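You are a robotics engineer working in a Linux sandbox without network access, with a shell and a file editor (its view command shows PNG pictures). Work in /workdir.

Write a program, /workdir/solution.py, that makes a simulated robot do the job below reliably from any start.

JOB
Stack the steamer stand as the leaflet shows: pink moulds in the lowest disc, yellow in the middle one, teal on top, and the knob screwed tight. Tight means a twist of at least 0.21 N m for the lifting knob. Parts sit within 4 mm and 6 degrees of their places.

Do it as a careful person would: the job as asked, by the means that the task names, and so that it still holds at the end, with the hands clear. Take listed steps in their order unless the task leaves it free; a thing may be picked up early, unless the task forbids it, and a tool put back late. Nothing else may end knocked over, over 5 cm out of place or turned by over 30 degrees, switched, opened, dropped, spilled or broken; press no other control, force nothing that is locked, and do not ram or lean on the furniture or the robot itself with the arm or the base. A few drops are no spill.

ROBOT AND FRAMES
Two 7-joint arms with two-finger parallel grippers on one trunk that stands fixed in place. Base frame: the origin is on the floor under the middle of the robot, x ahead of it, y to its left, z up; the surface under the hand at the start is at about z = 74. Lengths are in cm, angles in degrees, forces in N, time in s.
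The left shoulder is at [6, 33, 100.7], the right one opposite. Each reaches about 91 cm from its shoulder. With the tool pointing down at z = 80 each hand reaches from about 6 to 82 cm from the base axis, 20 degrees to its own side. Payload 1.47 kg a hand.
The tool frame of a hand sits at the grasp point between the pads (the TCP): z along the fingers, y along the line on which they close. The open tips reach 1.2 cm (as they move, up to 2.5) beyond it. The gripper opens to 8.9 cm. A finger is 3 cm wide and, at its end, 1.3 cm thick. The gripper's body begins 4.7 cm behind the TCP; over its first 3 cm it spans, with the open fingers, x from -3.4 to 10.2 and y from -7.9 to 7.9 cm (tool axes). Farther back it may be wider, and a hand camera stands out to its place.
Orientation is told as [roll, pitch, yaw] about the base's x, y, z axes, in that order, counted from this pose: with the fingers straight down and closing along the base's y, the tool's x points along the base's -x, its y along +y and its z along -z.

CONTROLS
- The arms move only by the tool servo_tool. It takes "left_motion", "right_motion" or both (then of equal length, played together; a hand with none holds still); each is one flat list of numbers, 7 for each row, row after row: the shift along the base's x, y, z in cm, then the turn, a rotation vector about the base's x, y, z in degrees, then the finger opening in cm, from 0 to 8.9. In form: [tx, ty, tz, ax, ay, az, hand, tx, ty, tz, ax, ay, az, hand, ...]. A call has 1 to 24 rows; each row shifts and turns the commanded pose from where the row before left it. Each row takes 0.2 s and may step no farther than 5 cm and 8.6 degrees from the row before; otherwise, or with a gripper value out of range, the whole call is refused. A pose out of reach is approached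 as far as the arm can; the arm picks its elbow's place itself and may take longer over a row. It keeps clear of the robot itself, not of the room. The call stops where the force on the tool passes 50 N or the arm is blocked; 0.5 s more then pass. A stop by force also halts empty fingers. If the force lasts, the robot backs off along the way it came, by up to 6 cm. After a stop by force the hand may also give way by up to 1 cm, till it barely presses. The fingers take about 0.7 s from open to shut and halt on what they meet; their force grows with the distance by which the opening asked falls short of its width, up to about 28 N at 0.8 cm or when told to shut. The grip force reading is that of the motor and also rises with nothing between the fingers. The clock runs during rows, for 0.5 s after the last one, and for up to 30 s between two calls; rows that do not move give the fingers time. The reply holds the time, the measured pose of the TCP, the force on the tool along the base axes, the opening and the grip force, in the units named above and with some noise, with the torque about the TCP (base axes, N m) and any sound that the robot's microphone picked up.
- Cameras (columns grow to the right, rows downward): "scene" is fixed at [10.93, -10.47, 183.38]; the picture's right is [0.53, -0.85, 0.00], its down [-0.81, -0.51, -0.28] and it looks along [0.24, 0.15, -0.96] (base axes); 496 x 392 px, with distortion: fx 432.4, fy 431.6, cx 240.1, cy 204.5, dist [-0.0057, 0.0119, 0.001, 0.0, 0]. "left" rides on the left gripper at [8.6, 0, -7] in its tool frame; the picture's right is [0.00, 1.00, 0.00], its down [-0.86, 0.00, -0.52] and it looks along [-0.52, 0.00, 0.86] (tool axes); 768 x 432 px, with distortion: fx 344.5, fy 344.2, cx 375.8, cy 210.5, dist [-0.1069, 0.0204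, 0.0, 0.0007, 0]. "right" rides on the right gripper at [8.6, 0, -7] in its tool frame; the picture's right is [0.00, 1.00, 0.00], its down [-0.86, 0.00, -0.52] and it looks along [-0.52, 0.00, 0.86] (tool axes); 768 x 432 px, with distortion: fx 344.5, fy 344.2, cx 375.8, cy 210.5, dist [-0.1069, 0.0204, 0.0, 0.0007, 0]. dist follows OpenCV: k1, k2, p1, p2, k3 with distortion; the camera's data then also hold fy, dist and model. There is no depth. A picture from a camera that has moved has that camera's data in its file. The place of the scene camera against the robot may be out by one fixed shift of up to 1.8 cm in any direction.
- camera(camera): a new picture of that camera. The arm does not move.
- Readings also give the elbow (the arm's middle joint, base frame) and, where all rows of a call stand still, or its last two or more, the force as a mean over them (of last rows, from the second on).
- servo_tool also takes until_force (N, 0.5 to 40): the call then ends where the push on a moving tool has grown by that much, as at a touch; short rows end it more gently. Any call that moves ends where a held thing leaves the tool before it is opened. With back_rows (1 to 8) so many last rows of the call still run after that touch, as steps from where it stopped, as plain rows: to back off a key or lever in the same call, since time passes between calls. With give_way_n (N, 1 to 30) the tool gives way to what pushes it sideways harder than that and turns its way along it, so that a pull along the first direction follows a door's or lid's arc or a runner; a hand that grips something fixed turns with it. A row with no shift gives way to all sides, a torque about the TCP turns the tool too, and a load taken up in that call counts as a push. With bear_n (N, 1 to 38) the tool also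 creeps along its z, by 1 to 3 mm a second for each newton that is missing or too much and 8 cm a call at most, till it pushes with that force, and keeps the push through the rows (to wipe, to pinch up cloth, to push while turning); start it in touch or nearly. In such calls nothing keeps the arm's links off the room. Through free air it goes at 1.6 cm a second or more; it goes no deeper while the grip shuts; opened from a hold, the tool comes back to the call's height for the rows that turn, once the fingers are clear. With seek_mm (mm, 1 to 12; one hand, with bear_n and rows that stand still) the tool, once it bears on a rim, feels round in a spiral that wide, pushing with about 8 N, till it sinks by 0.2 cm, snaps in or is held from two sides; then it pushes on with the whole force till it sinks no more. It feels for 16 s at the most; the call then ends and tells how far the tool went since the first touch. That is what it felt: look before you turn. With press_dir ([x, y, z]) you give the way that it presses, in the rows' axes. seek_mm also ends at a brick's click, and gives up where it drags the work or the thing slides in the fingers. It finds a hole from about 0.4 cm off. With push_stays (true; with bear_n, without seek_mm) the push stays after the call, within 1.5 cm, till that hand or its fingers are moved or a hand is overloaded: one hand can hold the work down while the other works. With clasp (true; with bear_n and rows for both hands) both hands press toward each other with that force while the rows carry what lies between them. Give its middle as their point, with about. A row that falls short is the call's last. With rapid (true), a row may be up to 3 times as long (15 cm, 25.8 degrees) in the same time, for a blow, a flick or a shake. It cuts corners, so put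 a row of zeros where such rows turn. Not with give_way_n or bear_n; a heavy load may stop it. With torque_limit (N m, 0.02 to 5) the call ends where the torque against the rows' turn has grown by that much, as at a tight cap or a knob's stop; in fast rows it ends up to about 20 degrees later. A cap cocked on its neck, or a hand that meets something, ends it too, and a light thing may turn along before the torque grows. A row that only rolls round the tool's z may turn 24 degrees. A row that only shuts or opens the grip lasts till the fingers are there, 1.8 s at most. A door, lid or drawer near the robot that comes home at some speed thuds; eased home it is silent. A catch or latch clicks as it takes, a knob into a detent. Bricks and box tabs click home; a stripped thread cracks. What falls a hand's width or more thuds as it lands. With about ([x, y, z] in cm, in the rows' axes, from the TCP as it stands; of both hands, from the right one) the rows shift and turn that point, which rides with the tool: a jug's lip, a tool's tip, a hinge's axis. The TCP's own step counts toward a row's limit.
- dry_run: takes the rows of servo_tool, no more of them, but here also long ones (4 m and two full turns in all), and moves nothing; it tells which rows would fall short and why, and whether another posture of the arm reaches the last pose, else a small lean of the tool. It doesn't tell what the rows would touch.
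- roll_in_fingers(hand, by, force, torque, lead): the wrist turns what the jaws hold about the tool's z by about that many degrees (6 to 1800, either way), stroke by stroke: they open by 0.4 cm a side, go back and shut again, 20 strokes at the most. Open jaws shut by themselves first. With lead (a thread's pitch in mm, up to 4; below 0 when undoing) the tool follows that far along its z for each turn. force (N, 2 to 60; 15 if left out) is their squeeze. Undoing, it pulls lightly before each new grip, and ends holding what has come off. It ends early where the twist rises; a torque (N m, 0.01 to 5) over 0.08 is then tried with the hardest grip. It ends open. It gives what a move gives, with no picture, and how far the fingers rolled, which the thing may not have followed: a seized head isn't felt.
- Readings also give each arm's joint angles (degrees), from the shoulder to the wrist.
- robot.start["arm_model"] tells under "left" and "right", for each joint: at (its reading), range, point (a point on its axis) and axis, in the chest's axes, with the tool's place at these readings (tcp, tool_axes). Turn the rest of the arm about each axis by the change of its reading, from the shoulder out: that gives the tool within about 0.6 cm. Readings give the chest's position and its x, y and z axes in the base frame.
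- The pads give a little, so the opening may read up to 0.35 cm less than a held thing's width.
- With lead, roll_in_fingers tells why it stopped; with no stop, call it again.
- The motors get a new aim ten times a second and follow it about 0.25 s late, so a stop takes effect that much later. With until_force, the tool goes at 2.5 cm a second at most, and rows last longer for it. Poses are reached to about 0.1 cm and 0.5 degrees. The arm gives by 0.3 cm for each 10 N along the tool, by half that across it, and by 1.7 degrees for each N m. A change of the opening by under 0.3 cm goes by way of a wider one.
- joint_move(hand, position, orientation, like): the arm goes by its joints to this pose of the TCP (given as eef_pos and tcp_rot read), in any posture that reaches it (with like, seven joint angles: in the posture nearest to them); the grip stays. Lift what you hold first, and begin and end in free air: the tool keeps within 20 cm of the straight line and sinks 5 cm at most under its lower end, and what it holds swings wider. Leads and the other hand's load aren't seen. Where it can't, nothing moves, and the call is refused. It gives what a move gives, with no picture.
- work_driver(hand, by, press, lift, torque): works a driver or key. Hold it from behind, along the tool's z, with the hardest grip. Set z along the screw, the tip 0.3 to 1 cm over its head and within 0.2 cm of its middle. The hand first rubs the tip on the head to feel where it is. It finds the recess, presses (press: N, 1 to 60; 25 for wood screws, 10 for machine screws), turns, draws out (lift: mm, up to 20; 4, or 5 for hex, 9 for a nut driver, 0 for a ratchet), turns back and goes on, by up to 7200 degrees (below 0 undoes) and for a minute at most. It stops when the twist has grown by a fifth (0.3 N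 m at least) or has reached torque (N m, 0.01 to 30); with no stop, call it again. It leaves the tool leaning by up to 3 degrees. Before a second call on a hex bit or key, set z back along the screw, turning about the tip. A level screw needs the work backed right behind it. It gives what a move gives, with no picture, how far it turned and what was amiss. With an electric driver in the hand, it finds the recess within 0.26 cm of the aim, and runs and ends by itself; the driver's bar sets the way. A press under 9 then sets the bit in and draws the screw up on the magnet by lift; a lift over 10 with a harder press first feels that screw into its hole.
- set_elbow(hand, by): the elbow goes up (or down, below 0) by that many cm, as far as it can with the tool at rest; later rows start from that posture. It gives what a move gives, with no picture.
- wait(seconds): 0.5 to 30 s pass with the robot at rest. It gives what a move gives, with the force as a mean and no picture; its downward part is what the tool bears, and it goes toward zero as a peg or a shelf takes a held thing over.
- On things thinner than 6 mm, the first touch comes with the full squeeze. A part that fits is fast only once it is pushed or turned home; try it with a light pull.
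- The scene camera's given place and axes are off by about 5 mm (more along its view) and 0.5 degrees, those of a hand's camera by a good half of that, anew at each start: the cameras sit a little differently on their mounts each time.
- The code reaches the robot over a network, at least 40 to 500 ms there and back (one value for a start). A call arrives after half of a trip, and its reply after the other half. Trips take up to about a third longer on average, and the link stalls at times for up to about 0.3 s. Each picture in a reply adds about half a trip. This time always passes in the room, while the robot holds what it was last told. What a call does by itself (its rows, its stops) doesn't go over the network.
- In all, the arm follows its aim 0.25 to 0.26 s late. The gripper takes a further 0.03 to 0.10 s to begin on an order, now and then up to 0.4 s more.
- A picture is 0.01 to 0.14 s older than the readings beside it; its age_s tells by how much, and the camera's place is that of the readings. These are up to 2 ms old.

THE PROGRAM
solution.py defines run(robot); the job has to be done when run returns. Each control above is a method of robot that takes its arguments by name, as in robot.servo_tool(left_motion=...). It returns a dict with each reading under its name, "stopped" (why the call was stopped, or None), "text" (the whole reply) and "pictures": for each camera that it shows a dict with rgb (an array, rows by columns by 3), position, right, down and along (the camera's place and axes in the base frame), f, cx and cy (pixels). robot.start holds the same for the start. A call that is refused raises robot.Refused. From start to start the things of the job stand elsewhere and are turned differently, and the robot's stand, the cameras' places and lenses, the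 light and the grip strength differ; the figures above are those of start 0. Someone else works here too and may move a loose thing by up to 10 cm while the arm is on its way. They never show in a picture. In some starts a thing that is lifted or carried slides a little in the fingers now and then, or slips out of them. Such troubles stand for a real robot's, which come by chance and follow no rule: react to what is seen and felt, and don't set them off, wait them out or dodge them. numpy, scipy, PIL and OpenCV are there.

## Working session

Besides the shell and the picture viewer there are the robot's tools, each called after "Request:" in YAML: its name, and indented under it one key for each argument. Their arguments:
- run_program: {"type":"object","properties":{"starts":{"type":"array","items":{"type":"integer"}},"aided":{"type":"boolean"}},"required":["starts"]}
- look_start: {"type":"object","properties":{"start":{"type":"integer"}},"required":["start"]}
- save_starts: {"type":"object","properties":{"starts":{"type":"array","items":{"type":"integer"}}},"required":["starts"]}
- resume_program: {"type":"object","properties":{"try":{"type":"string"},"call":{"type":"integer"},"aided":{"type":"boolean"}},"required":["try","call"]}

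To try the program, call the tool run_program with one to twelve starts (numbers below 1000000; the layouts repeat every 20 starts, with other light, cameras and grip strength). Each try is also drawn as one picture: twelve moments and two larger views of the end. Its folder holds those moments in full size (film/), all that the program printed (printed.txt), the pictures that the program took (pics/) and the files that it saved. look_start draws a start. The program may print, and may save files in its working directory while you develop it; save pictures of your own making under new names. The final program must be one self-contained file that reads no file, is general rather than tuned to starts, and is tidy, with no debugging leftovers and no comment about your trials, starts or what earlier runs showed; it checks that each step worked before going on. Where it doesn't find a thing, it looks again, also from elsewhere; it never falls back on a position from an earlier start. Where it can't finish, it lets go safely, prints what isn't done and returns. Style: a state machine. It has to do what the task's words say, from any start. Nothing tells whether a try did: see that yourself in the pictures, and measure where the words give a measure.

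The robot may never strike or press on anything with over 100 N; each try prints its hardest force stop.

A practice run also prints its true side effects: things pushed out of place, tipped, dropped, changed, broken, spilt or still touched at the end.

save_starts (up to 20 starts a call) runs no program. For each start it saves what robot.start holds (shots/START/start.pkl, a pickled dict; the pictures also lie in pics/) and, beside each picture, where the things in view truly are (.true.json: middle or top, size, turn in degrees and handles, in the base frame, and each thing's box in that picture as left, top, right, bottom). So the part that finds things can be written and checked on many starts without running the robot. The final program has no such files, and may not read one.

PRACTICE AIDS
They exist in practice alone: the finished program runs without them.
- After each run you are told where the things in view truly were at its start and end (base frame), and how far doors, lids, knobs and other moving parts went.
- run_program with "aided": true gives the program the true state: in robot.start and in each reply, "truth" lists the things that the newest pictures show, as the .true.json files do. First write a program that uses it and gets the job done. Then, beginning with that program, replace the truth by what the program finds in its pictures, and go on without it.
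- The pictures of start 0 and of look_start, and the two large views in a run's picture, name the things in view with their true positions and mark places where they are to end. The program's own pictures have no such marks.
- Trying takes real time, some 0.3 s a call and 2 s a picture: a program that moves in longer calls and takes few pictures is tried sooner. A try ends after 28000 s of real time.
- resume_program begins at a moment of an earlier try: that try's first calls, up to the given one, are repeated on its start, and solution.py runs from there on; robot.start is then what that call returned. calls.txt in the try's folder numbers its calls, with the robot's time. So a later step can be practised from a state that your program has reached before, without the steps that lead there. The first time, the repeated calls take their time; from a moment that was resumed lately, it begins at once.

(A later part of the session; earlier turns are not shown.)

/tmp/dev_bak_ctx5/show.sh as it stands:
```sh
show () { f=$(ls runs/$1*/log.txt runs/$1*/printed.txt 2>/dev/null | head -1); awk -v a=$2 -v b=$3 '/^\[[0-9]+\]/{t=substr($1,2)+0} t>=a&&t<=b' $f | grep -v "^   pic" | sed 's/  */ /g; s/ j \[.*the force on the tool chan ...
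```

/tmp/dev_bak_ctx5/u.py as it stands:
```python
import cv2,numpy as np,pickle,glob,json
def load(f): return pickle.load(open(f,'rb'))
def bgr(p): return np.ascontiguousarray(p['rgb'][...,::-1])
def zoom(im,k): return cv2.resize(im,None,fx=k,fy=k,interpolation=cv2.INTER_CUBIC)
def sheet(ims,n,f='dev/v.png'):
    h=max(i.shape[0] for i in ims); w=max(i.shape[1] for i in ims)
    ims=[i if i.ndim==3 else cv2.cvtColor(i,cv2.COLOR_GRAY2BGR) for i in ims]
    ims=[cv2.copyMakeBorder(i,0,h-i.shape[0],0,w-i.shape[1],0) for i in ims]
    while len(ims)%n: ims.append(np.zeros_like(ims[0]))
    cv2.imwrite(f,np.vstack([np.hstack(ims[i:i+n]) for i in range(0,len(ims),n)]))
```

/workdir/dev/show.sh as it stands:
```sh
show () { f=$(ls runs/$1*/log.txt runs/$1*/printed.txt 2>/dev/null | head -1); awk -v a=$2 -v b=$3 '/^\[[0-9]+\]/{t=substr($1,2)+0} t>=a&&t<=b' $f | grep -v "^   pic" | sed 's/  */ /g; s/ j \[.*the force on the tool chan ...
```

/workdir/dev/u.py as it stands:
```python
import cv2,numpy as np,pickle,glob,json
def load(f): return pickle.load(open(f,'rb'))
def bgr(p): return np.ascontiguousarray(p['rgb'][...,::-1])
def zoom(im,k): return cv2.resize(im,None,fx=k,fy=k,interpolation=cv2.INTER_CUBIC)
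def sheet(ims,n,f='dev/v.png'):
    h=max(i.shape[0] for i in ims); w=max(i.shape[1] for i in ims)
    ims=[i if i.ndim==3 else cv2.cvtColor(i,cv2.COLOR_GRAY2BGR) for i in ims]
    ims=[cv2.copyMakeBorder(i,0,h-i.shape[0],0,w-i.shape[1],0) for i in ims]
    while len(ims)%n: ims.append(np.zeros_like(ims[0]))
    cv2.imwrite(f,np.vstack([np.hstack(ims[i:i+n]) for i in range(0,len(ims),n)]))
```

Request:
run_program:
  starts: [120,121,122,123,124,125,126,127,128,129,130,131]

```text
start 120: the program ran to its end; ended at 1006 s after 488 calls; force stops 0; side effects: none; picture: runs/035_start120/film.png
truly, at the start (base frame, cm): steamer stand middle [41.5, 1.6, 81.0], turned -172.0 degrees; pink cake mould middle [32.6, 42.6, 76.0], turned -89.0 degrees; pink cake mould middle [40.9, 34.2, 76.0], turned -89.0 degrees; pink cake mould middle [33.3, -38.1, 76.0], turned -90.0 degrees; pink cake mould middle [41.5, -20.9, 76.0], turned -90.0 degrees; spacer sleeve middle [55.7, 5.7, 75.5], turned 166.0 degrees; steamer disc middle [53.5, 31.6, 75.2], turned -89.0 degrees; yellow cake mould middle [32.9, 25.4, 76.0], turned -89.0 degrees; yellow cake mould middle [40.8, 42.8, 76.0], turned -89.0 degrees; yellow cake mould middle [33.3, -29.5, 76.0], turned -90.0 degrees; yellow cake mould middle [41.5, -38.1, 76.0], turned -90.0 degrees; spacer sleeve middle [34.6, -48.8, 75.5], turned -134.0 degrees; steamer disc middle [54.0, -26.7, 75.2], turned -90.0 degrees; teal cake mould middle [32.2, 33.3, 76.0], turned -162.0 degrees; teal cake mould middle [39.8, 22.5, 76.0], turned 89.0 degrees; teal cake mould middle [33.0, -22.3, 76.0], turned -19.0 degrees
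truly, at the end (base frame, cm): steamer stand middle [41.5, 1.6, 81.0], turned -172.0 degrees; pink cake mould middle [38.5, -2.5, 76.7], turned -171.0 degrees; pink cake mould middle [44.5, 5.8, 76.7], turned -83.0 degrees; steamer disc middle [41.5, 1.6, 86.0], turned -83.0 degrees; yellow cake mould middle [42.3, -3.4, 81.3], turned -127.0 degrees; yellow cake mould middle [46.6, 2.4, 81.3], turned -97.0 degrees; yellow cake mould middle [36.5, 0.9, 81.3], turned -101.0 degrees; yellow cake mould middle [40.8, 6.7, 81.3], turned -83.0 degrees; steamer disc middle [41.5, 1.6, 81.4], turned -127.0 degrees; teal cake mould middle [37.6, 4.7, 85.9], turned -154.0 degrees; teal cake mould middle [45.7, -1.6, 85.9], turned 76.0 degrees; teal cake mould middle [44.6, 5.7, 85.9], turned -13.0 degrees; teal cake mould middle [38.5, -2.5, 85.9], turned -84.0 degrees; lifting knob middle [41.5, 1.6, 88.4], turned 99.0 degrees; sleeve tray middle [45.4, 34.3, 74.6], turned -89.0 degrees; knob tray middle [46.0, -29.5, 74.6], turned -90.0 degrees

start 121: the program ran to its end; ended at 1039 s after 475 calls; force stops 0; side effects: none; picture: runs/035_start121/film.png
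truly, at the start (base frame, cm): steamer stand middle [54.2, 4.2, 81.0], turned 103.0 degrees; pink cake mould middle [42.6, 44.9, 76.0], turned -90.0 degrees; pink cake mould middle [50.8, 36.3, 76.0], turned -90.0 degrees; pink cake mould middle [46.2, -34.2, 76.0], turned 30.0 degrees; pink cake mould middle [51.5, -15.9, 76.0], turned -90.0 degrees; spacer sleeve middle [68.7, 47.7, 75.9], turned -172.0 degrees; steamer disc middle [63.3, 33.5, 75.2], turned -90.0 degrees; yellow cake mould middle [40.9, 26.2, 76.0], turned 71.0 degrees; yellow cake mould middle [50.8, 44.9, 76.0], turned -90.0 degrees; yellow cake mould middle [43.3, -24.5, 76.0], turned -90.0 degrees; yellow cake mould middle [59.3, -35.0, 76.0], turned 88.0 degrees; spacer sleeve middle [40.5, -42.6, 75.5], turned -23.0 degrees; steamer disc middle [64.0, -21.7, 75.2], turned -90.0 degrees; teal cake mould middle [42.6, 36.3, 76.0], turned -90.0 degrees; teal cake mould middle [69.0, 14.8, 75.6], turned 9.0 degrees; teal cake mould middle [43.3, -15.9, 76.0], turned -90.0 degrees
truly, at the end (base frame, cm): steamer stand middle [54.2, 4.1, 81.0], turned 103.0 degrees; pink cake mould middle [58.6, 1.4, 76.7], turned -76.0 degrees; steamer disc middle [54.2, 4.1, 81.4], turned -123.0 degrees; yellow cake mould middle [55.3, -1.0, 81.3], turned 68.0 degrees; yellow cake mould middle [59.3, 5.2, 81.3], turned -93.0 degrees; steamer disc middle [54.2, 4.1, 86.0], turned -78.0 degrees; teal cake mould middle [50.0, 6.8, 85.9], turned -93.0 degrees; teal cake mould middle [58.6, 1.2, 85.9], turned 50.0 degrees; teal cake mould middle [57.1, 8.5, 85.9], turned -92.0 degrees; teal cake mould middle [51.6, -0.1, 85.9], turned -93.0 degrees; lifting knob middle [54.2, 4.1, 88.4], turned -173.0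 degrees; sleeve tray middle [55.3, 36.3, 74.6], turned -90.0 degrees; knob tray middle [56.0, -24.5, 74.6], turned -90.0 degrees

start 122: the program ran to its end; ended at 1033 s after 483 calls; force stops 0; side effects: none; picture: runs/035_start122/film.png
truly, at the start (base frame, cm): steamer stand middle [49.9, 2.4, 81.0], turned 33.0 degrees; pink cake mould middle [46.5, 54.7, 75.6], turned 45.0 degrees; pink cake mould middle [49.9, 35.3, 76.0], turned -87.0 degrees; pink cake mould middle [42.5, -35.3, 76.0], turned -91.0 degrees; pink cake mould middle [50.8, -18.2, 76.0], turned -91.0 degrees; spacer sleeve middle [64.9, 55.2, 75.5], turned 66.0 degrees; steamer disc middle [62.6, 33.2, 75.2], turned -87.0 degrees; yellow cake mould middle [42.2, 26.3, 76.0], turned -87.0 degrees; yellow cake mould middle [49.5, 43.9, 76.0], turned -87.0 degrees; yellow cake mould middle [42.6, -26.7, 76.0], turned -91.0 degrees; yellow cake mould middle [50.7, -35.4, 76.0], turned -91.0 degrees; spacer sleeve middle [81.6, -30.9, 75.5], turned -170.0 degrees; steamer disc middle [63.3, -24.2, 75.2], turned -91.0 degrees; teal cake mould middle [40.4, 34.7, 76.0], turned 122.0 degrees; teal cake mould middle [50.4, 26.7, 76.0], turned -87.0 degrees; teal cake mould middle [42.6, -18.1, 76.0], turned -91.0 degrees
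truly, at the end (base frame, cm): steamer stand middle [49.9, 2.4, 81.0], turned 33.0 degrees; pink cake mould middle [54.9, 1.2, 76.7], turned 54.0 degrees; pink cake mould middle [48.7, -2.6, 76.7], turned -92.0 degrees; pink cake mould middle [51.1, 7.4, 76.7], turned -59.0 degrees; pink cake mould middle [44.9, 3.5, 76.7], turned -59.0 degrees; steamer disc middle [49.9, 2.4, 81.4], turned -102.0 degrees; yellow cake mould middle [52.7, -2.1, 81.3], turned -115.0 degrees; yellow cake mould middle [45.6, -0.4, 81.3], turned -161.0 degrees; yellow cake mould middle [54.3, 5.1, 81.3], turned -104.0 degrees; yellow cake mould middle [47.1, 6.7, 81.3], turned -64.0 degrees; steamer disc middle [50.0, 2.4, 86.0], turned -58.0 degrees; teal cake mould middle [55.0, 1.2, 85.9], turned 123.0 degrees; teal cake mould middle [45.0, 3.5, 85.9], turned -89.0 degrees; teal cake mould middle [51.2, 7.4, 85.9], turned -89.0 degrees; teal cake mould middle [48.8, -2.4, 85.9], turned -89.0 degrees; sleeve tray middle [54.4, 35.6, 74.6], turned -87.0 degrees

start 123: the program ran to its end; ended at 970 s after 473 calls; force stops 0; side effects: none; picture: runs/035_start123/film.png
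truly, at the start (base frame, cm): steamer stand middle [55.0, 8.5, 81.0], turned 0.0 degrees; pink cake mould middle [42.1, 46.5, 76.0], turned -92.0 degrees; pink cake mould middle [50.0, 37.6, 76.0], turned -92.0 degrees; pink cake mould middle [42.3, -29.9, 76.0], turned -92.0 degrees; pink cake mould middle [50.1, -11.0, 76.0], turned -88.0 degrees; spacer sleeve middle [39.3, 11.8, 75.5], turned 166.0 degrees; steamer disc middle [62.3, 34.4, 75.2], turned -92.0 degrees; yellow cake mould middle [41.4, 29.4, 76.0], turned -92.0 degrees; yellow cake mould middle [50.3, 46.2, 76.0], turned -92.0 degrees; yellow cake mould middle [41.0, -20.1, 76.0], turned 174.0 degrees; yellow cake mould middle [50.7, -28.2, 76.0], turned -88.0 degrees; spacer sleeve middle [74.3, -42.7, 75.5], turned 136.0 degrees; steamer disc middle [62.8, -16.3, 75.2], turned -88.0 degrees; teal cake mould middle [41.8, 37.9, 76.0], turned -92.0 degrees; teal cake mould middle [49.6, 29.1, 76.0], turned -92.0 degrees; teal cake mould middle [40.8, -11.0, 76.0], turned 26.0 degrees
truly, at the end (base frame, cm): steamer stand middle [54.7, 8.6, 81.0], turned 0.0 degrees; pink cake mould middle [58.3, 4.9, 76.7], turned -112.0 degrees; steamer disc middle [54.7, 8.6, 81.4], turned -136.0 degrees; yellow cake mould middle [59.8, 8.6, 81.3], turned -48.0 degrees; yellow cake mould middle [54.7, 13.7, 81.3], turned -94.0 degrees; yellow cake mould middle [49.7, 8.7, 81.3], turned 129.0 degrees; yellow cake mould middle [54.7, 3.5, 81.3], turned -89.0 degrees; steamer disc middle [54.7, 8.6, 86.0], turned -92.0 degrees; teal cake mould middle [58.2, 5.0, 85.9], turned -93.0 degrees; teal cake mould middle [51.1, 12.3, 85.9], turned -123.0 degrees; teal cake mould middle [58.4, 12.1, 85.9], turned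 25.0 degrees; teal cake mould middle [51.0, 5.2, 85.9], turned -91.0 degrees; sleeve tray middle [54.5, 37.5, 74.6], turned -92.0 degrees; knob tray middle [54.9, -19.4, 74.6], turned -88.0 degrees

start 124: the program ran to its end; ended at 1026 s after 485 calls; force stops 0; side effects: none; picture: runs/035_start124/film.png
truly, at the start (base frame, cm): steamer stand middle [58.9, 11.3, 81.0], turned -126.0 degrees; pink cake mould middle [44.5, 59.3, 75.6], turned 137.0 degrees; pink cake mould middle [50.3, 40.8, 76.0], turned -91.0 degrees; pink cake mould middle [41.7, -26.5, 76.0], turned -88.0 degrees; pink cake mould middle [49.4, -9.0, 76.0], turned -88.0 degrees; spacer sleeve middle [59.6, 60.3, 75.5], turned 110.0 degrees; steamer disc middle [62.7, 37.8, 75.2], turned -91.0 degrees; yellow cake mould middle [41.9, 32.4, 76.0], turned -91.0 degrees; yellow cake mould middle [50.4, 49.4, 76.0], turned -91.0 degrees; yellow cake mould middle [41.5, -17.9, 76.0], turned -88.0 degrees; yellow cake mould middle [49.9, -26.2, 76.0], turned -88.0 degrees; spacer sleeve middle [63.0, -37.4, 75.5], turned 47.0 degrees; steamer disc middle [62.1, -14.5, 75.2], turned -88.0 degrees; teal cake mould middle [41.2, 40.0, 76.0], turned 117.0 degrees; teal cake mould middle [50.1, 32.2, 76.0], turned -91.0 degrees; teal cake mould middle [41.2, -9.3, 76.0], turned -88.0 degrees
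truly, at the end (base frame, cm): steamer stand middle [58.8, 11.3, 81.0], turned -126.0 degrees; pink cake mould middle [59.6, 6.3, 76.7], turned -125.0 degrees; pink cake mould middle [53.8, 10.5, 76.7], turned -35.0 degrees; steamer disc middle [58.9, 11.4, 81.4], turned -81.0 degrees; yellow cake mould middle [63.1, 8.4, 81.3], turned -82.0 degrees; yellow cake mould middle [55.9, 7.3, 81.3], turned -80.0 degrees; yellow cake mould middle [54.6, 14.4, 81.3], turned -50.0 degrees; steamer disc middle [58.9, 11.4, 86.0], turned -127.0 degrees; teal cake mould middle [58.3, 16.3, 85.9], turned 113.0 degrees; teal cake mould middle [59.7, 6.2, 85.9], turned -98.0 degrees; teal cake mould middle [53.9, 10.7, 85.9], turned -96.0 degrees; teal cake mould middle [64.0, 12.1, 85.9], turned -96.0 degrees; lifting knob middle [58.8, 11.3, 88.4], turned -159.0 degrees; sleeve tray middle [54.8, 40.8, 74.6], turned -91.0 degrees; knob tray middle [54.2, -17.5, 74.6], turned -88.0 degrees

start 125: the program ran to its end; ended at 915 s after 471 calls; force stops 0; side effects: none; picture: runs/035_start125/film.png
truly, at the start (base frame, cm): steamer stand middle [57.8, 5.4, 81.0], turned -91.0 degrees; pink cake mould middle [46.3, 52.7, 75.6], turned 35.0 degrees; pink cake mould middle [56.5, 36.5, 76.0], turned -90.0 degrees; pink cake mould middle [48.3, -33.1, 76.0], turned -90.0 degrees; pink cake mould middle [56.5, -15.9, 76.0], turned -90.0 degrees; spacer sleeve middle [66.2, 48.0, 75.9], turned 56.0 degrees; steamer disc middle [69.0, 33.7, 75.2], turned -90.0 degrees; yellow cake mould middle [48.3, 27.9, 76.0], turned -90.0 degrees; yellow cake mould middle [56.5, 45.1, 76.0], turned -90.0 degrees; yellow cake mould middle [48.3, -24.5, 76.0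], turned -90.0 degrees; yellow cake mould middle [57.5, -34.1, 76.0], turned 5.0 degrees; spacer sleeve middle [81.9, -30.1, 75.5], turned -64.0 degrees; steamer disc middle [69.0, -21.7, 75.2], turned -90.0 degrees; teal cake mould middle [48.3, 36.5, 76.0], turned -90.0 degrees; teal cake mould middle [61.7, 18.3, 75.6], turned 8.0 degrees; teal cake mould middle [41.3, -1.9, 75.6], turned 160.0 degrees
truly, at the end (base frame, cm): steamer stand middle [57.8, 5.4, 81.0], turned -91.0 degrees; pink cake mould middle [61.4, 1.7, 76.7], turned -91.0 degrees; steamer disc middle [57.9, 5.4, 81.4], turned -46.0 degrees; yellow cake mould middle [63.1, 5.3, 81.3], turned -90.0 degrees; yellow cake mould middle [57.9, 0.2, 81.3], turned 4.0 degrees; steamer disc middle [57.9, 5.4, 86.0], turned -91.0 degrees; teal cake mould middle [61.6, 1.6, 85.9], turned -91.0 degrees; teal cake mould middle [54.4, 1.9, 85.9], turned -9.0 degrees; teal cake mould middle [54.5, 9.0, 85.9], turned 177.0 degrees; teal cake mould middle [61.6, 9.0, 85.9], turned -91.0 degrees; lifting knob middle [57.8, 5.4, 88.4], turned 110.0 degrees; sleeve tray middle [61.0, 36.5, 74.6], turned -90.0 degrees; knob tray middle [61.0, -24.5, 74.6], turned -90.0 degrees

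start 126: the program ran to its end; ended at 969 s after 478 calls; force stops 0; side effects: none; picture: runs/035_start126/film.png
truly, at the start (base frame, cm): steamer stand middle [53.0, -2.2, 81.0], turned -115.0 degrees; pink cake mould middle [45.7, 35.0, 76.0], turned -124.0 degrees; pink cake mould middle [55.9, 25.6, 76.0], turned -88.0 degrees; pink cake mould middle [45.9, -39.9, 76.0], turned -164.0 degrees; pink cake mould middle [55.7, -23.3, 76.0], turned -89.0 degrees; spacer sleeve middle [71.8, 46.2, 75.5], turned -127.0 degrees; steamer disc middle [68.5, 24.9, 75.2], turned 2.0 degrees; yellow cake mould middle [47.9, 16.8, 76.0], turned -88.0 degrees; yellow cake mould middle [55.6, 34.2, 76.0], turned -88.0 degrees; yellow cake mould middle [46.2, -31.4, 76.0], turned -15.0 degrees; yellow cake mould middle [57.4, -43.6, 76.0], turned 17.0 degrees; spacer sleeve middle [89.2, -30.7, 75.5], turned 96.0 degrees; steamer disc middle [68.4, -28.9, 75.2], turned -89.0 degrees; teal cake mould middle [47.7, 25.4, 76.0], turned -88.0 degrees; teal cake mould middle [56.1, 17.0, 76.0], turned -88.0 degrees; teal cake mould middle [47.5, -23.5, 76.0], turned -89.0 degrees
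truly, at the end (base frame, cm): steamer stand middle [53.0, -2.2, 81.0], turned -115.0 degrees; steamer disc middle [53.1, -2.2, 81.4], turned 22.0 degrees; yellow cake mould middle [48.5, -0.1, 81.3], turned -66.0 degrees; yellow cake mould middle [51.1, -7.0, 81.3], turned -110.0 degrees; yellow cake mould middle [57.7, -4.2, 81.3], turned 22.0 degrees; yellow cake mould middle [55.1, 2.6, 81.3], turned 8.0 degrees; steamer disc middle [53.1, -2.2, 86.0], turned -114.0 degrees; teal cake mould middle [55.0, -6.9, 85.9], turned -83.0 degrees; teal cake mould middle [51.4, 2.5, 85.9], turned -126.0 degrees; teal cake mould middle [48.4, -4.0, 85.9], turned -84.0 degrees; teal cake mould middle [57.9, -0.4, 85.9], turned 26.0 degrees; lifting knob middle [53.0, -2.2, 88.4], turned 93.0 degrees; knob tray middle [60.4, -31.8, 74.6], turned -89.0 degrees; sleeve tray middle [60.4, 25.8, 74.6], turned -88.0 degrees

start 127: the program ran to its end; ended at 1163 s after 493 calls; force stops 0; side effects: none; picture: runs/035_start127/film.png
truly, at the start (base frame, cm): steamer stand middle [48.2, -3.1, 81.0], turned -105.0 degrees; pink cake mould middle [43.1, 44.8, 75.6], turned -43.0 degrees; pink cake mould middle [46.5, 26.5, 76.0], turned -90.0 degrees; pink cake mould middle [38.3, -43.1, 76.0], turned -90.0 degrees; pink cake mould middle [46.5, -25.9, 76.0], turned -90.0 degrees; spacer sleeve middle [63.9, 7.0, 75.5], turned 151.0 degrees; steamer disc middle [59.0, 23.7, 75.2], turned -90.0 degrees; yellow cake mould middle [38.3, 17.9, 76.0], turned -90.0 degrees; yellow cake mould middle [46.5, 35.1, 76.0], turned -90.0 degrees; yellow cake mould middle [38.3, -34.5, 76.0], turned -90.0 degrees; yellow cake mould middle [59.7, -45.0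, 76.0], turned 121.0 degrees; spacer sleeve middle [62.1, -52.9, 75.5], turned 9.0 degrees; steamer disc middle [59.0, -31.7, 75.2], turned -90.0 degrees; teal cake mould middle [38.3, 26.5, 76.0], turned -90.0 degrees; teal cake mould middle [46.5, 17.9, 76.0], turned -90.0 degrees; teal cake mould middle [38.3, -25.9, 76.0], turned -90.0 degrees
truly, at the end (base frame, cm): steamer stand middle [48.4, -3.1, 81.0], turned -105.0 degrees; pink cake mould middle [43.9, -5.7, 76.7], turned -117.0 degrees; pink cake mould middle [50.9, -7.6, 76.7], turned -105.0 degrees; pink cake mould middle [45.7, 1.4, 76.7], turned -24.0 degrees; steamer disc middle [48.3, -3.2, 86.0], turned -105.0 degrees; yellow cake mould middle [43.5, -1.9, 81.3], turned -60.0 degrees; yellow cake mould middle [47.1, -8.1, 81.3], turned -105.0 degrees; yellow cake mould middle [53.4, -4.6, 81.3], turned -140.0 degrees; yellow cake mould middle [49.9, 1.7, 81.3], turned 121.0 degrees; steamer disc middle [48.4, -3.1, 81.4], turned -60.0 degrees; teal cake mould middle [45.8, 1.1, 85.9], turned -89.0 degrees; teal cake mould middle [50.9, -7.7, 85.9], turned -119.0 degrees; teal cake mould middle [52.8, -0.6, 85.9], turned -90.0 degrees; teal cake mould middle [44.1, -5.8, 85.9], turned -90.0 degrees; lifting knob middle [48.4, -3.1, 88.4], turned 70.0 degrees; knob tray middle [51.0, -34.5, 74.6], turned -90.0 degrees

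start 128: the program ran to its end; ended at 955 s after 482 calls; force stops 0; side effects: none; picture: runs/035_start128/film.png
truly, at the start (base frame, cm): steamer stand middle [52.5, 0.4, 81.0], turned -175.0 degrees; pink cake mould middle [44.5, 50.5, 75.6], turned 54.0 degrees; pink cake mould middle [46.5, 31.5, 76.0], turned -90.0 degrees; pink cake mould middle [35.0, -35.4, 76.0], turned -48.0 degrees; pink cake mould middle [45.4, -17.1, 76.0], turned -91.0 degrees; spacer sleeve middle [35.8, 50.6, 75.5], turned 25.0 degrees; steamer disc middle [59.0, 28.7, 75.2], turned -90.0 degrees; yellow cake mould middle [38.3, 22.9, 76.0], turned -90.0 degrees; yellow cake mould middle [46.5, 40.1, 76.0], turned -90.0 degrees; yellow cake mould middle [37.1, -25.6, 76.0], turned -91.0 degrees; yellow cake mould middle [45.1, -34.3, 76.0], turned -91.0 degrees; spacer sleeve middle [61.5, -37.6, 75.9], turned -16.0 degrees; steamer disc middle [57.8, -23.2, 75.2], turned -91.0 degrees; teal cake mould middle [38.3, 31.5, 76.0], turned -90.0 degrees; teal cake mould middle [47.1, 15.0, 75.6], turned 13.0 degrees; teal cake mould middle [37.2, -17.0, 76.0], turned -91.0 degrees
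truly, at the end (base frame, cm): steamer stand middle [52.4, 0.4, 81.0], turned -175.0 degrees; pink cake mould middle [49.2, -3.5, 76.7], turned -175.0 degrees; pink cake mould middle [56.4, -2.9, 76.7], turned -43.0 degrees; pink cake mould middle [48.6, 3.7, 76.7], turned -86.0 degrees; steamer disc middle [52.5, 0.4, 81.4], turned -129.0 degrees; yellow cake mould middle [53.0, -4.6, 81.3], turned -84.0 degrees; yellow cake mould middle [57.5, 1.0, 81.3], turned -85.0 degrees; yellow cake mould middle [47.3, 0.0, 81.3], turned -130.0 degrees; yellow cake mould middle [52.0, 5.5, 81.3], turned -86.0 degrees; steamer disc middle [52.4, 0.4, 86.0], turned -85.0 degrees; teal cake mould middle [48.6, 3.8, 85.9], turned -84.0 degrees; teal cake mould middle [49.2, -3.3, 85.9], turned -11.0 degrees; teal cake mould middle [55.8, 4.5, 85.9], turned -87.0 degrees; teal cake mould middle [56.4, -2.7, 85.9], turned -85.0 degrees; lifting knob middle [52.4, 0.4, 88.4], turned -176.0 degrees; sleeve tray middle [51.0, 31.5, 74.6], turned -90.0 degrees

start 129: the program ran to its end; ended at 1120 s after 531 calls; force stops 0; side effects: none; picture: runs/035_start129/film.png
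truly, at the start (base frame, cm): steamer stand middle [57.8, 9.0, 81.0], turned -63.0 degrees; pink cake mould middle [47.3, 60.0, 75.6], turned -29.0 degrees; pink cake mould middle [56.5, 41.5, 76.0], turned -90.0 degrees; pink cake mould middle [48.3, -28.1, 76.0], turned -90.0 degrees; pink cake mould middle [56.5, -10.9, 76.0], turned -90.0 degrees; spacer sleeve middle [73.9, 16.9, 75.5], turned 147.0 degrees; steamer disc middle [69.0, 38.7, 75.2], turned -90.0 degrees; yellow cake mould middle [50.1, 32.3, 76.0], turned 5.0 degrees; yellow cake mould middle [56.5, 50.1, 76.0], turned -90.0 degrees; yellow cake mould middle [48.3, -19.5, 76.0], turned -90.0 degrees; yellow cake mould middle [55.5, -27.5, 76.0], turned 80.0 degrees; spacer sleeve middle [69.9, -38.4, 75.5], turned -32.0 degrees; steamer disc middle [69.0, -16.7, 75.2], turned -90.0 degrees; teal cake mould middle [48.3, 41.5, 76.0], turned -90.0 degrees; teal cake mould middle [60.5, 25.4, 75.6], turned -104.0 degrees; teal cake mould middle [48.3, -10.9, 76.0], turned -90.0 degrees
truly, at the end (base frame, cm): steamer stand middle [57.8, 8.9, 81.0], turned -63.0 degrees; pink cake mould middle [53.0, 10.5, 76.7], turned -63.0 degrees; steamer disc middle [57.8, 8.9, 81.4], turned -108.0 degrees; yellow cake mould middle [55.4, 13.3, 81.3], turned 3.0 degrees; yellow cake mould middle [62.4, 11.1, 81.3], turned -94.0 degrees; yellow cake mould middle [53.3, 6.5, 81.3], turned -108.0 degrees; yellow cake mould middle [60.2, 4.3, 81.3], turned 93.0 degrees; steamer disc middle [57.8, 8.9, 86.0], turned -65.0 degrees; teal cake mould middle [62.7, 7.1, 85.9], turned -95.0 degrees; teal cake mould middle [53.1, 10.5, 85.9], turned -109.0 degrees; teal cake mould middle [59.5, 13.7, 85.9], turned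 -95.0 degrees; teal cake mould middle [56.2, 4.1, 85.9], turned -95.0 degrees; lifting knob middle [57.8, 8.9, 88.4], turned -79.0 degrees; sleeve tray middle [61.0, 41.5, 74.6], turned -90.0 degrees; knob tray middle [61.0, -19.5, 74.6], turned -90.0 degrees

start 130: the program ran to its end; ended at 1188 s after 503 calls; force stops 0; side effects: none; picture: runs/035_start130/film.png
truly, at the start (base frame, cm): steamer stand middle [45.9, -3.5, 81.0], turned -79.0 degrees; pink cake mould middle [44.8, 50.5, 75.6], turned -18.0 degrees; pink cake mould middle [46.5, 31.5, 76.0], turned -90.0 degrees; pink cake mould middle [35.8, -41.5, 76.0], turned 119.0 degrees; pink cake mould middle [44.9, -24.4, 76.0], turned -88.0 degrees; spacer sleeve middle [50.2, 9.9, 75.5], turned 165.0 degrees; steamer disc middle [59.0, 28.7, 75.2], turned -90.0 degrees; yellow cake mould middle [38.3, 22.9, 76.0], turned -90.0 degrees; yellow cake mould middle [46.5, 40.1, 76.0], turned -90.0 degrees; yellow cake mould middle [36.9, -33.3, 76.0], turned -88.0 degrees; yellow cake mould middle [45.6, -44.3, 76.0], turned -7.0 degrees; spacer sleeve middle [82.1, -33.5, 75.5], turned 41.0 degrees; steamer disc middle [57.5, -29.8, 75.2], turned -88.0 degrees; teal cake mould middle [38.3, 31.5, 76.0], turned -90.0 degrees; teal cake mould middle [56.7, 13.2, 75.6], turned 85.0 degrees; teal cake mould middle [36.7, -24.7, 76.0], turned -88.0 degrees
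truly, at the end (base frame, cm): steamer stand middle [45.8, -3.6, 81.0], turned -79.0 degrees; pink cake mould middle [42.9, -7.9, 76.7], turned -77.0 degrees; steamer disc middle [45.8, -3.6, 81.4], turned -125.0 degrees; yellow cake mould middle [46.6, -8.7, 81.3], turned -96.0 degrees; yellow cake mould middle [51.0, -2.7, 81.3], turned -96.0 degrees; yellow cake mould middle [40.9, -4.4, 81.3], turned -125.0 degrees; yellow cake mould middle [45.0, 1.5, 81.3], turned 23.0 degrees; steamer disc middle [45.8, -3.6, 86.0], turned -80.0 degrees; teal cake mould middle [41.8, -0.7, 85.9], turned -102.0 degrees; teal cake mould middle [50.1, -6.6, 85.9], turned 79.0 degrees; teal cake mould middle [48.8, 0.7, 85.9], turned -93.0 degrees; teal cake mould middle [43.0, -7.7, 85.9], turned -45.0 degrees; lifting knob middle [45.8, -3.6, 88.4], turned 99.0 degrees; knob tray middle [49.6, -32.8, 74.6], turned -88.0 degrees; sleeve tray middle [51.0, 31.5, 74.6], turned -90.0 degrees

start 131: the program ran to its end; ended at 997 s after 485 calls; force stops 0; side effects: none; picture: runs/035_start131/film.png
truly, at the start (base frame, cm): steamer stand middle [59.0, 5.7, 81.0], turned 58.0 degrees; pink cake mould middle [43.0, 46.8, 76.0], turned -173.0 degrees; pink cake mould middle [50.9, 35.9, 76.0], turned -90.0 degrees; pink cake mould middle [43.3, -33.1, 76.0], turned -90.0 degrees; pink cake mould middle [51.5, -15.9, 76.0], turned -90.0 degrees; spacer sleeve middle [63.8, 46.3, 75.9], turned -11.0 degrees; steamer disc middle [63.4, 33.1, 75.2], turned -90.0 degrees; yellow cake mould middle [43.6, 25.6, 76.0], turned 166.0 degrees; yellow cake mould middle [52.2, 46.4, 76.0], turned -58.0 degrees; yellow cake mould middle [43.3, -24.5, 76.0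], turned -90.0 degrees; yellow cake mould middle [51.2, -36.2, 76.0], turned 108.0 degrees; spacer sleeve middle [63.8, -44.2, 75.5], turned -49.0 degrees; steamer disc middle [64.0, -21.7, 75.2], turned -90.0 degrees; teal cake mould middle [42.7, 35.9, 76.0], turned -90.0 degrees; teal cake mould middle [50.9, 27.3, 76.0], turned -90.0 degrees; teal cake mould middle [40.9, -3.5, 75.6], turned -8.0 degrees
truly, at the end (base frame, cm): steamer stand middle [58.9, 5.6, 81.0], turned 58.0 degrees; pink cake mould middle [57.7, 10.7, 76.7], turned -33.0 degrees; pink cake mould middle [59.9, 0.5, 76.7], turned -107.0 degrees; pink cake mould middle [53.8, 4.5, 76.7], turned -18.0 degrees; steamer disc middle [58.8, 5.6, 81.4], turned -77.0 degrees; yellow cake mould middle [61.5, 9.9, 81.3], turned -168.0 degrees; yellow cake mould middle [63.0, 2.9, 81.3], turned -61.0 degrees; yellow cake mould middle [56.1, 1.3, 81.3], turned -62.0 degrees; yellow cake mould middle [54.4, 8.4, 81.3], turned 164.0 degrees; steamer disc middle [58.8, 5.6, 86.0], turned -31.0 degrees; teal cake mould middle [57.7, 10.6, 85.9], turned -94.0 degrees; teal cake mould middle [63.7, 7.0, 85.9], turned -91.0 degrees; teal cake mould middle [59.9, 0.7, 85.9], turned -9.0 degrees; teal cake mould middle [53.9, 4.3, 85.9], turned -91.0 degrees; sleeve tray middle [55.4, 35.9, 74.6], turned -90.0 degrees; knob tray middle [56.0, -24.5, 74.6], turned -90.0 degrees
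```

```bash
cd /workdir; N=30 python3 dev/dig.py 035 | grep -vE "unwind|roll \[.*\] [0-9.]+$" | cut -c1-150; cat dev/ends.py; python3 dev/ends.py 035
```

```text
== 035_start120 placed 16 t 1002 heldq 0.57 stackq 0.58 misturn 1.6 elbow 3
   87 CARRY pink  ! right [ 33.46 -37.6 98.88 0.2 -10. -134.8 ] -> [ 44.73 5.81 98.9 0.1 -9.9 -128.05] F [ 0.6 1.3 -0.3] o 4.47 j [ 38. -41. -32. 142.
   87 CARRY  travel failed right [ 33.46 -37.6 98.88 0.2 -10. -134.8 ] [ 44.73 5.81 93.9 0.1 -9.9 -128.05]
   90 LOST
   90 The pink part has slipped out; looking for it.
   341 seek disc  [-0.31, -0.08, -1.57] |
   423 AIM yellow slid [-0.08  0.03 -0.66] -0.0 q0.77
   448 No good grip on the yellow part; trying again.
   497 The yellow part is not as it was seen; looking for it again.
   584 seek sleeve  [-0.16, -0.07, -4.07] |
   630 seek disc  [-0.07, 0.07, -1.13] | 
   roll [41.51, 1.61, 91.16] 208.0 the twist at the wrist rose to the torque asked for
   1002 Done: the stand is stacked and the knob is tight.
== 035_start121 placed 16 t 1035 heldq 0.56 stackq 0.55 misturn 0.8 elbow 2
   507 AIM yellow slid [-0.3  -0.03  0.2 ] -0.0 q0.82
   613 seek disc  [-0.09, -0.1, -1.14] | 
   774 right knob [ 85.84 -25.68  74.07] lean 30 cost 5.2 c5
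   803 SET_DOWN
   roll [54.19, 4.15, 91.13] 234.0 the twist at the wrist rose to the torque asked for
   1035 Done: the stand is stacked and the knob is tight.
== 035_start122 placed 16 t 1029 heldq 0.59 stackq 0.60 misturn 1.3 elbow 3
   183 No good grip on the pink part; trying again.
   196 The pink part is not as it was seen; looking for it again.
   380 seek disc  [0.03, 0.2, -5.75] | st
   557 right sleeve [ 81.58 -31.36  74.16] lean 20 cost 4 c4
   598 seek sleeve  [-0.14, -0.11, -4.08] |
   633 AIM disc slid [-0.04  0.    0.39] -0.1 q0.83
   651 seek disc  [0.04, 0.26, -1.11] | s
   roll [49.93, 2.43, 91.15] 183.0 the twist at the wrist rose to the torque asked for
   1029 Done: the stand is stacked and the knob is tight.
== 035_start123 placed 16 t 966 heldq 0.59 stackq 0.65 misturn 1.7 elbow 4
   94 AIM pink slid [-0.01 -0.01 -0.6 ] 0.0 q0.59
   224 AIM pink slid [ 0.1   0.01 -0.35] 0.0 q0.75
   324 seek disc  [-0.06, 0.19, -1.45] | 
   324 seek disc  [-0.1, 0.06, -5.59] | s
   roll [54.75, 8.61, 91.16] 208.0 the twist at the wrist rose to the torque asked for
   966 Done: the stand is stacked and the knob is tight.
== 035_start124 placed 16 t 1022 heldq 0.47 stackq 0.58 misturn 1.0 elbow 1
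   297 seek sleeve  [-0.35, 0.06, -7.16] | 
   297 FEEL_WAY sleeve slid [-0.15  0.    0.07] 0.0 q0.47
   653 right teal [ 49.67 -17.7   74.38] lean 20 cost 1.8 c2
   769 right knob [ 81.51 -20.72  74.14] lean 20 cost 8.1 c8
   797 SET_DOWN
   844 RELEASE knob  ! right [ 58.73 11.15 96.66 0. -0.6 -134.9 ] -> [ 58.87 11.35 97.81 -0.2 -0.5 -134.9 ] F [-0.1 0. 0.2] o 4.6 j [ 46. 63. -33. 22.
   roll [58.84, 11.29, 91.01] 209.0 the twist at the wrist rose to the torque asked for
   1022 Done: the stand is stacked and the knob is tight.
== 035_start125 placed 16 t 912 heldq 0.59 stackq 0.57 misturn 0.5 elbow 1
   470 right sleeve [ 81.73 -30.15  74.01] lean 20 cost 3 c4
   507 seek sleeve  [-0.19, -0.12, -4.09] |
   592 left teal [61.72 18.16 73.89] lean -20 cost 2.5 ho c2
   roll [57.82, 5.36, 90.99] 209.0 the twist at the wrist rose to the torque asked for
   912 Done: the stand is stacked and the knob is tight.
== 035_start126 placed 16 t 965 heldq 0.62 stackq 0.60 misturn 2.6 elbow 2
   219 AIM pink slid [-0.25  0.06  0.25] 0.0 q0.72
   321 FEEL_WAY disc slid [-0.06  0.   -0.01] 3.1 q0.8
   507 right sleeve [ 88.95 -30.87  74.19] lean 50 cost 8 c8
   507 The sleeve part is not as it was seen; looking for it again.
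   518 right sleeve [ 82.51 -27.93  74.16] lean 30 cost 7 c8
   524 GRASP sleeve  ! right [ 81.84 -28.67 78.47 0.2 29.8 -135. ] -> [ 81.99 -28.53 77.97 -0.16 29.92 -135.32] F [-0.6 1. -0.6] o 4.75 j [-14. 61. 22
   599 seek disc  [-0.06, -0.06, -1.08] |
   roll [53.0, -2.22, 91.06] 219.0 the twist at the wrist rose to the torque asked for
   965 Done: the stand is stacked and the knob is tight.
== 035_start127 placed 16 t 1158 heldq 0.54 stackq 0.58 misturn 0.6 elbow 3
   428 LOST
   428 The yellow part has slipped out; looking for it.
   428 LOST yellow  ! right [ 59.75 -44.95 82.09 0. -0.2 -104.9 ] -> [ 59.67 -44.97 93.9 0. -0.24 -104.84] F [ 0. 0.4 -0.5] o 4.5 j [ 6. 27. -21. 108.
   532 No good grip on the yellow part; trying again.
   546 The yellow part is not as it was seen; looking for it again.
   681 seek sleeve  [-0.04, 0.17, -4.06] | 
   681 FEEL_WAY sleeve slid [ 0.07  0.01 -0.06] -0.0 q0.54
   roll [48.43, -3.1, 91.06] 184.0 the twist at the wrist rose to the torque asked for
   1158 Done: the stand is stacked and the knob is tight.
== 035_start128 placed 16 t 951 heldq 0.59 stackq 0.59 misturn 2.0 elbow 2
   315 FEEL_WAY disc slid [ 0.07 -0.   -0.01] -3.9 q0.8
   315 seek disc  [-0.02, -0.33, -5.55] |
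   465 AIM yellow slid [ 0.16  0.08 -0.34] -0.0 q0.75
   518 seek sleeve  [0.1, -0.17, -4.09] | s
   566 FEEL_WAY disc slid [-0.04  0.   -0.01] 2.7 q0.82
   566 seek disc  [-0.06, -0.06, -1.05] |
   610 left teal [47.15 15.17 73.94] lean -20 cost 2.6 ho c3
   roll [52.48, 0.4, 91.02] 140.0 it turns too hard, or the strokes slip, at about 0.27 N m
   roll [52.33, 0.36, 91.12] 2.0 the twist at the wrist rose to the torque asked for
   951 Done: the stand is stacked and the knob is tight.
== 035_start129 placed 16 t 1116 heldq 0.60 stackq 0.60 misturn 1.2 elbow 4
   186 GRASP pink  ! right [ 56.35 -10.82 82.18 0. -9.9 -44.9 ] -> [ 56.23 -10.85 82.12 0.04 -9.76 -45.16] F [0.6 0.2 0.7] o 4.48 j [ -6. 29. 36. 110.
   198 LOST
   198 The pink part has slipped out; looking for it.
   288 No good grip on the sleeve part; trying again.
   300 The sleeve part is not as it was seen; looking for it again.
   310 GRASP sleeve  ! left [ 72.07 22.81 81.66 -0.1 0.2 105.3 ] -> [ 72.09 22.81 81.61 0.32 0.16 104.92] F [-0.3 -0.7 0.3] o 2.5 j [ 9. 49. 0. 70. 0.
   323 LOST
   323 The sleeve part has slipped out; looking for it.
   632 SET_DOWN
   790 right teal [ 48.23 -10.95  74.42] lean 20 cost 1.6 c2
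   811 AIM teal slid [ 0.18 -0.01 -0.45] -0.0 q0.68
   roll [57.79, 8.87, 90.95] 208.0 the twist at the wrist rose to the torque asked for
   1116 Done: the stand is stacked and the knob is tight.
== 035_start130 placed 16 t 1184 heldq 0.63 stackq 0.57 misturn 1.6 elbow 3
   287 No good grip on the sleeve part; trying again.
   301 The sleeve part is not as it was seen; looking for it again.
   409 seek disc  [-0.01, 0.16, -5.76] | 
   498 AIM yellow slid [ 0.15 -0.03 -0.62] -2.4 q0.84
   608 right sleeve [ 81.87 -33.59  74.17] lean 20 cost 4 c4
   778 CARRY teal  ! right [ 45.25 -32.88 93.13 0.3 -9.7 -120.2 ] -> [ 43.09 -7.43 93.9 -0.1 -10.2 -124.67] F [0.2 0.2 0.8] o 4.5 j [ 69. -18. -61. 13
   778 CARRY  travel failed right [ 45.25 -32.88 93.13 0.3 -9.7 -120.2 ] [ 43.09 -7.43 93.9 -0.1 -10.2 -124.67]
   780 LOST
   780 The teal part has slipped out; looking for it.
   852 AIM teal slid [-0.02 -0.02  0.48] 0.0 q0.77
   870 right teal [ 46.66 -34.09  76.98] lean -30 cost 3. c3
   902 SET_DOWN
   roll [45.86, -3.55, 90.99] 234.0 the twist at the wrist rose to the torque asked for
   1184 Done: the stand is stacked and the knob is tight.
== 035_start131 placed 16 t 993 heldq 0.65 stackq 0.57 misturn 3.2 elbow 4
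   432 The yellow part is not as it was seen; looking for it again.
   roll [58.92, 5.57, 91.11] 198.0 the twist at the wrist rose to the torque asked for
   993 Done: the stand is stacked and the knob is tight.
import sys; sys.path.insert(0,'/workdir/dev')
from u import *
import os
ims=[]
for d in sorted(sum([glob.glob('/workdir/runs/'+p+'*') for p in sys.argv[1:]],[])):
    fs=sorted([f for f in glob.glob(d+'/pics/*.png')],key=lambda f:int(os.path.basename(f).split('_')[0]))
    im=cv2.imread(fs[-1])[:300,214:554]; im=(255*(im/255.)**0.8).astype(np.uint8)[::-1,::-1].copy(); im=cv2.resize(im,(255,225),interpolation=cv2.INTER_AREA)
    cv2.putText(im,d.split('start')[1],(4,18),0,0.6,(0,255,0),2); ims.append(im)
sheet(ims,min(len(ims),4),'/workdir/dev/v.png')
```

View /workdir/dev/v.png

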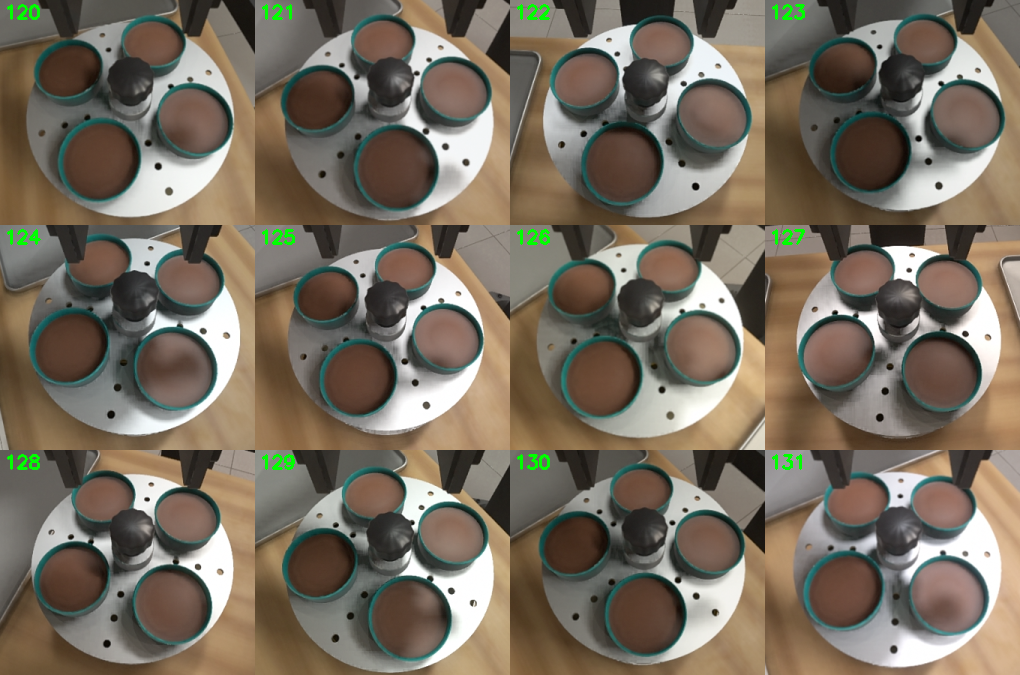

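```bash
cd /workdir; ls runs/035_start126 | grep -v model_ | head -20; ls runs/035_start126/film | head -20; tail -3 runs/035_start126/calls.txt | cut -c1-200; cat runs/035_start126/printed.txt | head -5; source dev/show.sh; show 035_start124 835 860 260; show 035_start129 600 650 150 | grep -vE "glide|stack True"
```

```text
calls.txt
film
film.png
log.txt
meta.pkl
pics
printed.txt
solution.py
00_0s.png
01_40s.png
02_78s.png
03_123s.png
04_174s.png
05_217s.png
06_302s.png
07_377s.png
08_519s.png
09_718s.png
10_797s.png
11_969s.png
476 965.2 s servo_tool
477 965.4 s camera
478 968.7 s servo_tool
[844] FEEL_WAY
 held q 0.74 [0.11 0.05 3.85] d [ 0.04 -0.01 -0.03] swing 0.0
 left [-0.02 -0.03 0.63 0.1 -0.2 0.1 ] F [-0.4 -0.4 4.1] j [ 55. 58. -38. 45. 31. 85. -16.] w -5
[844] RELEASE
 ! right [ 58.73 11.15 96.66 0. -0.6 -134.9 ] -> [ 58.87 11.35 97.81 -0.2 -0.5 -134.9 ] F [-0.1 0. 0.2] o 4.6 j [ 46. 63. -33. 22. 29. 98. -11.] right hand out of reach, approached as far as the arm can: row 3 (row 3: the arm is stretched; short by 0.9 cm and 
[849] CHECK
 part knob [58.93 11.41 87.53] tilt 1.2 q 0.73 misturn -0.8 open 4.6 0.0
[849] SCREW
 glide True [5, 8, 388] [8, 0, 263] [4, 5, 124] [-2, 0, -8]
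 roll time: 922.2 | right_eef_pos: [58.88, 11.35, 91.19] | right_tcp_rot: [0.1, -0.1, 49.3] | right_force: [-0.4, -0.2, 0.3] | right_mean force: [0.17, -0.08, -0.01] | right_wrist_torque: [-0.02, 0.02, -0.01] | right_opening: 4.69 | right_gripper_force: 0.1 | 
 roll time: 984.2 | right_eef_pos: [58.84, 11.36, 91.02] | right_tcp_rot: [0.0, 0.1, 59.2] | right_force: [-0.2, -0.1, -0.3] | right_mean force: [-0.19, -0.41, 0.04] | right_wrist_torque: [0.01, 0.0, -0.02] | right_opening: 4.69 | right_gripper_force: 0.0 | ri
 roll time: 1018.4 | right_eef_pos: [58.84, 11.29, 91.01] | right_tcp_rot: [0.0, 0.1, -114.8] | right_force: [-0.6, -0.2, -0.7] | right_mean force: [-0.19, -0.02, 0.15] | right_wrist_torque: [-0.01, 0.02, 0.0] | right_opening: 4.66 | right_gripper_force: 0.0 |
[603] GRASP
 part sleeve [66.39 21.83 75.63] tilt 88.5 q 0.82 misturn 1.0 open 3.26 20.2
[615] CARRY
 elbow left [ -3.46 10.16 117.24] -> [ 2.35 27.98 129.84] [ 160. 18. -138. 151. -75. 43. 126.]
 unwind left [ 160. 18. -138. 151. -75. 43. 126.] -> [ 172. -1. -176. 111. -69. 37. 87.] [ 67.03 46.15 112.33 -0.2 60.1 224.7 ] 7 s
 goal [ 48.86 31.15 77.09 0. 60. 225. ] tilt 18
[632] AIM
 held q 0.73 [-1.24 -0.01 2.2 ] d [ 0.13 -0.01 0.02] swing -0.0
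 goal [ 48.86 31.14 77.23 0. 55. 225. ] tilt 23
[632] SET_DOWN
 held q 0.60 [-1.23 -0.04 2.18] d [ 0.01 -0.02 -0.02] swing -0.0
 ! left [ 48.9 31.18 77.37 -0.5 55. 224.7 ] -> [ 48.87 31.13 76.56 -0.16 55.08 224.68] F [-0.6 0.2 0.6] o 3.26 TOUCH
 left [ 0.03 0.04 0.16 -0.5 0. -0.3 ] F [-0.6 0.2 0.6] j [ 150. -26. -129. 146. -106. 67. 153.] w 47
[644] RELEASE
[648] PLAN
 errand left sleeve [50.05 32.34 74.3 ] lean 0 cost 1.1 hole None [57.74 8.84 82.2 ] w -29 cpu 0.1
[648] APPROACH
 unwind left [ 146. -6. -145. 133. -4. 43. -26.] -> [ 6. 9. -5. 101. 1. 71. -30.] [ 57.95 32.2 100.02 0.1 -0.2 150. ] 6 s
```

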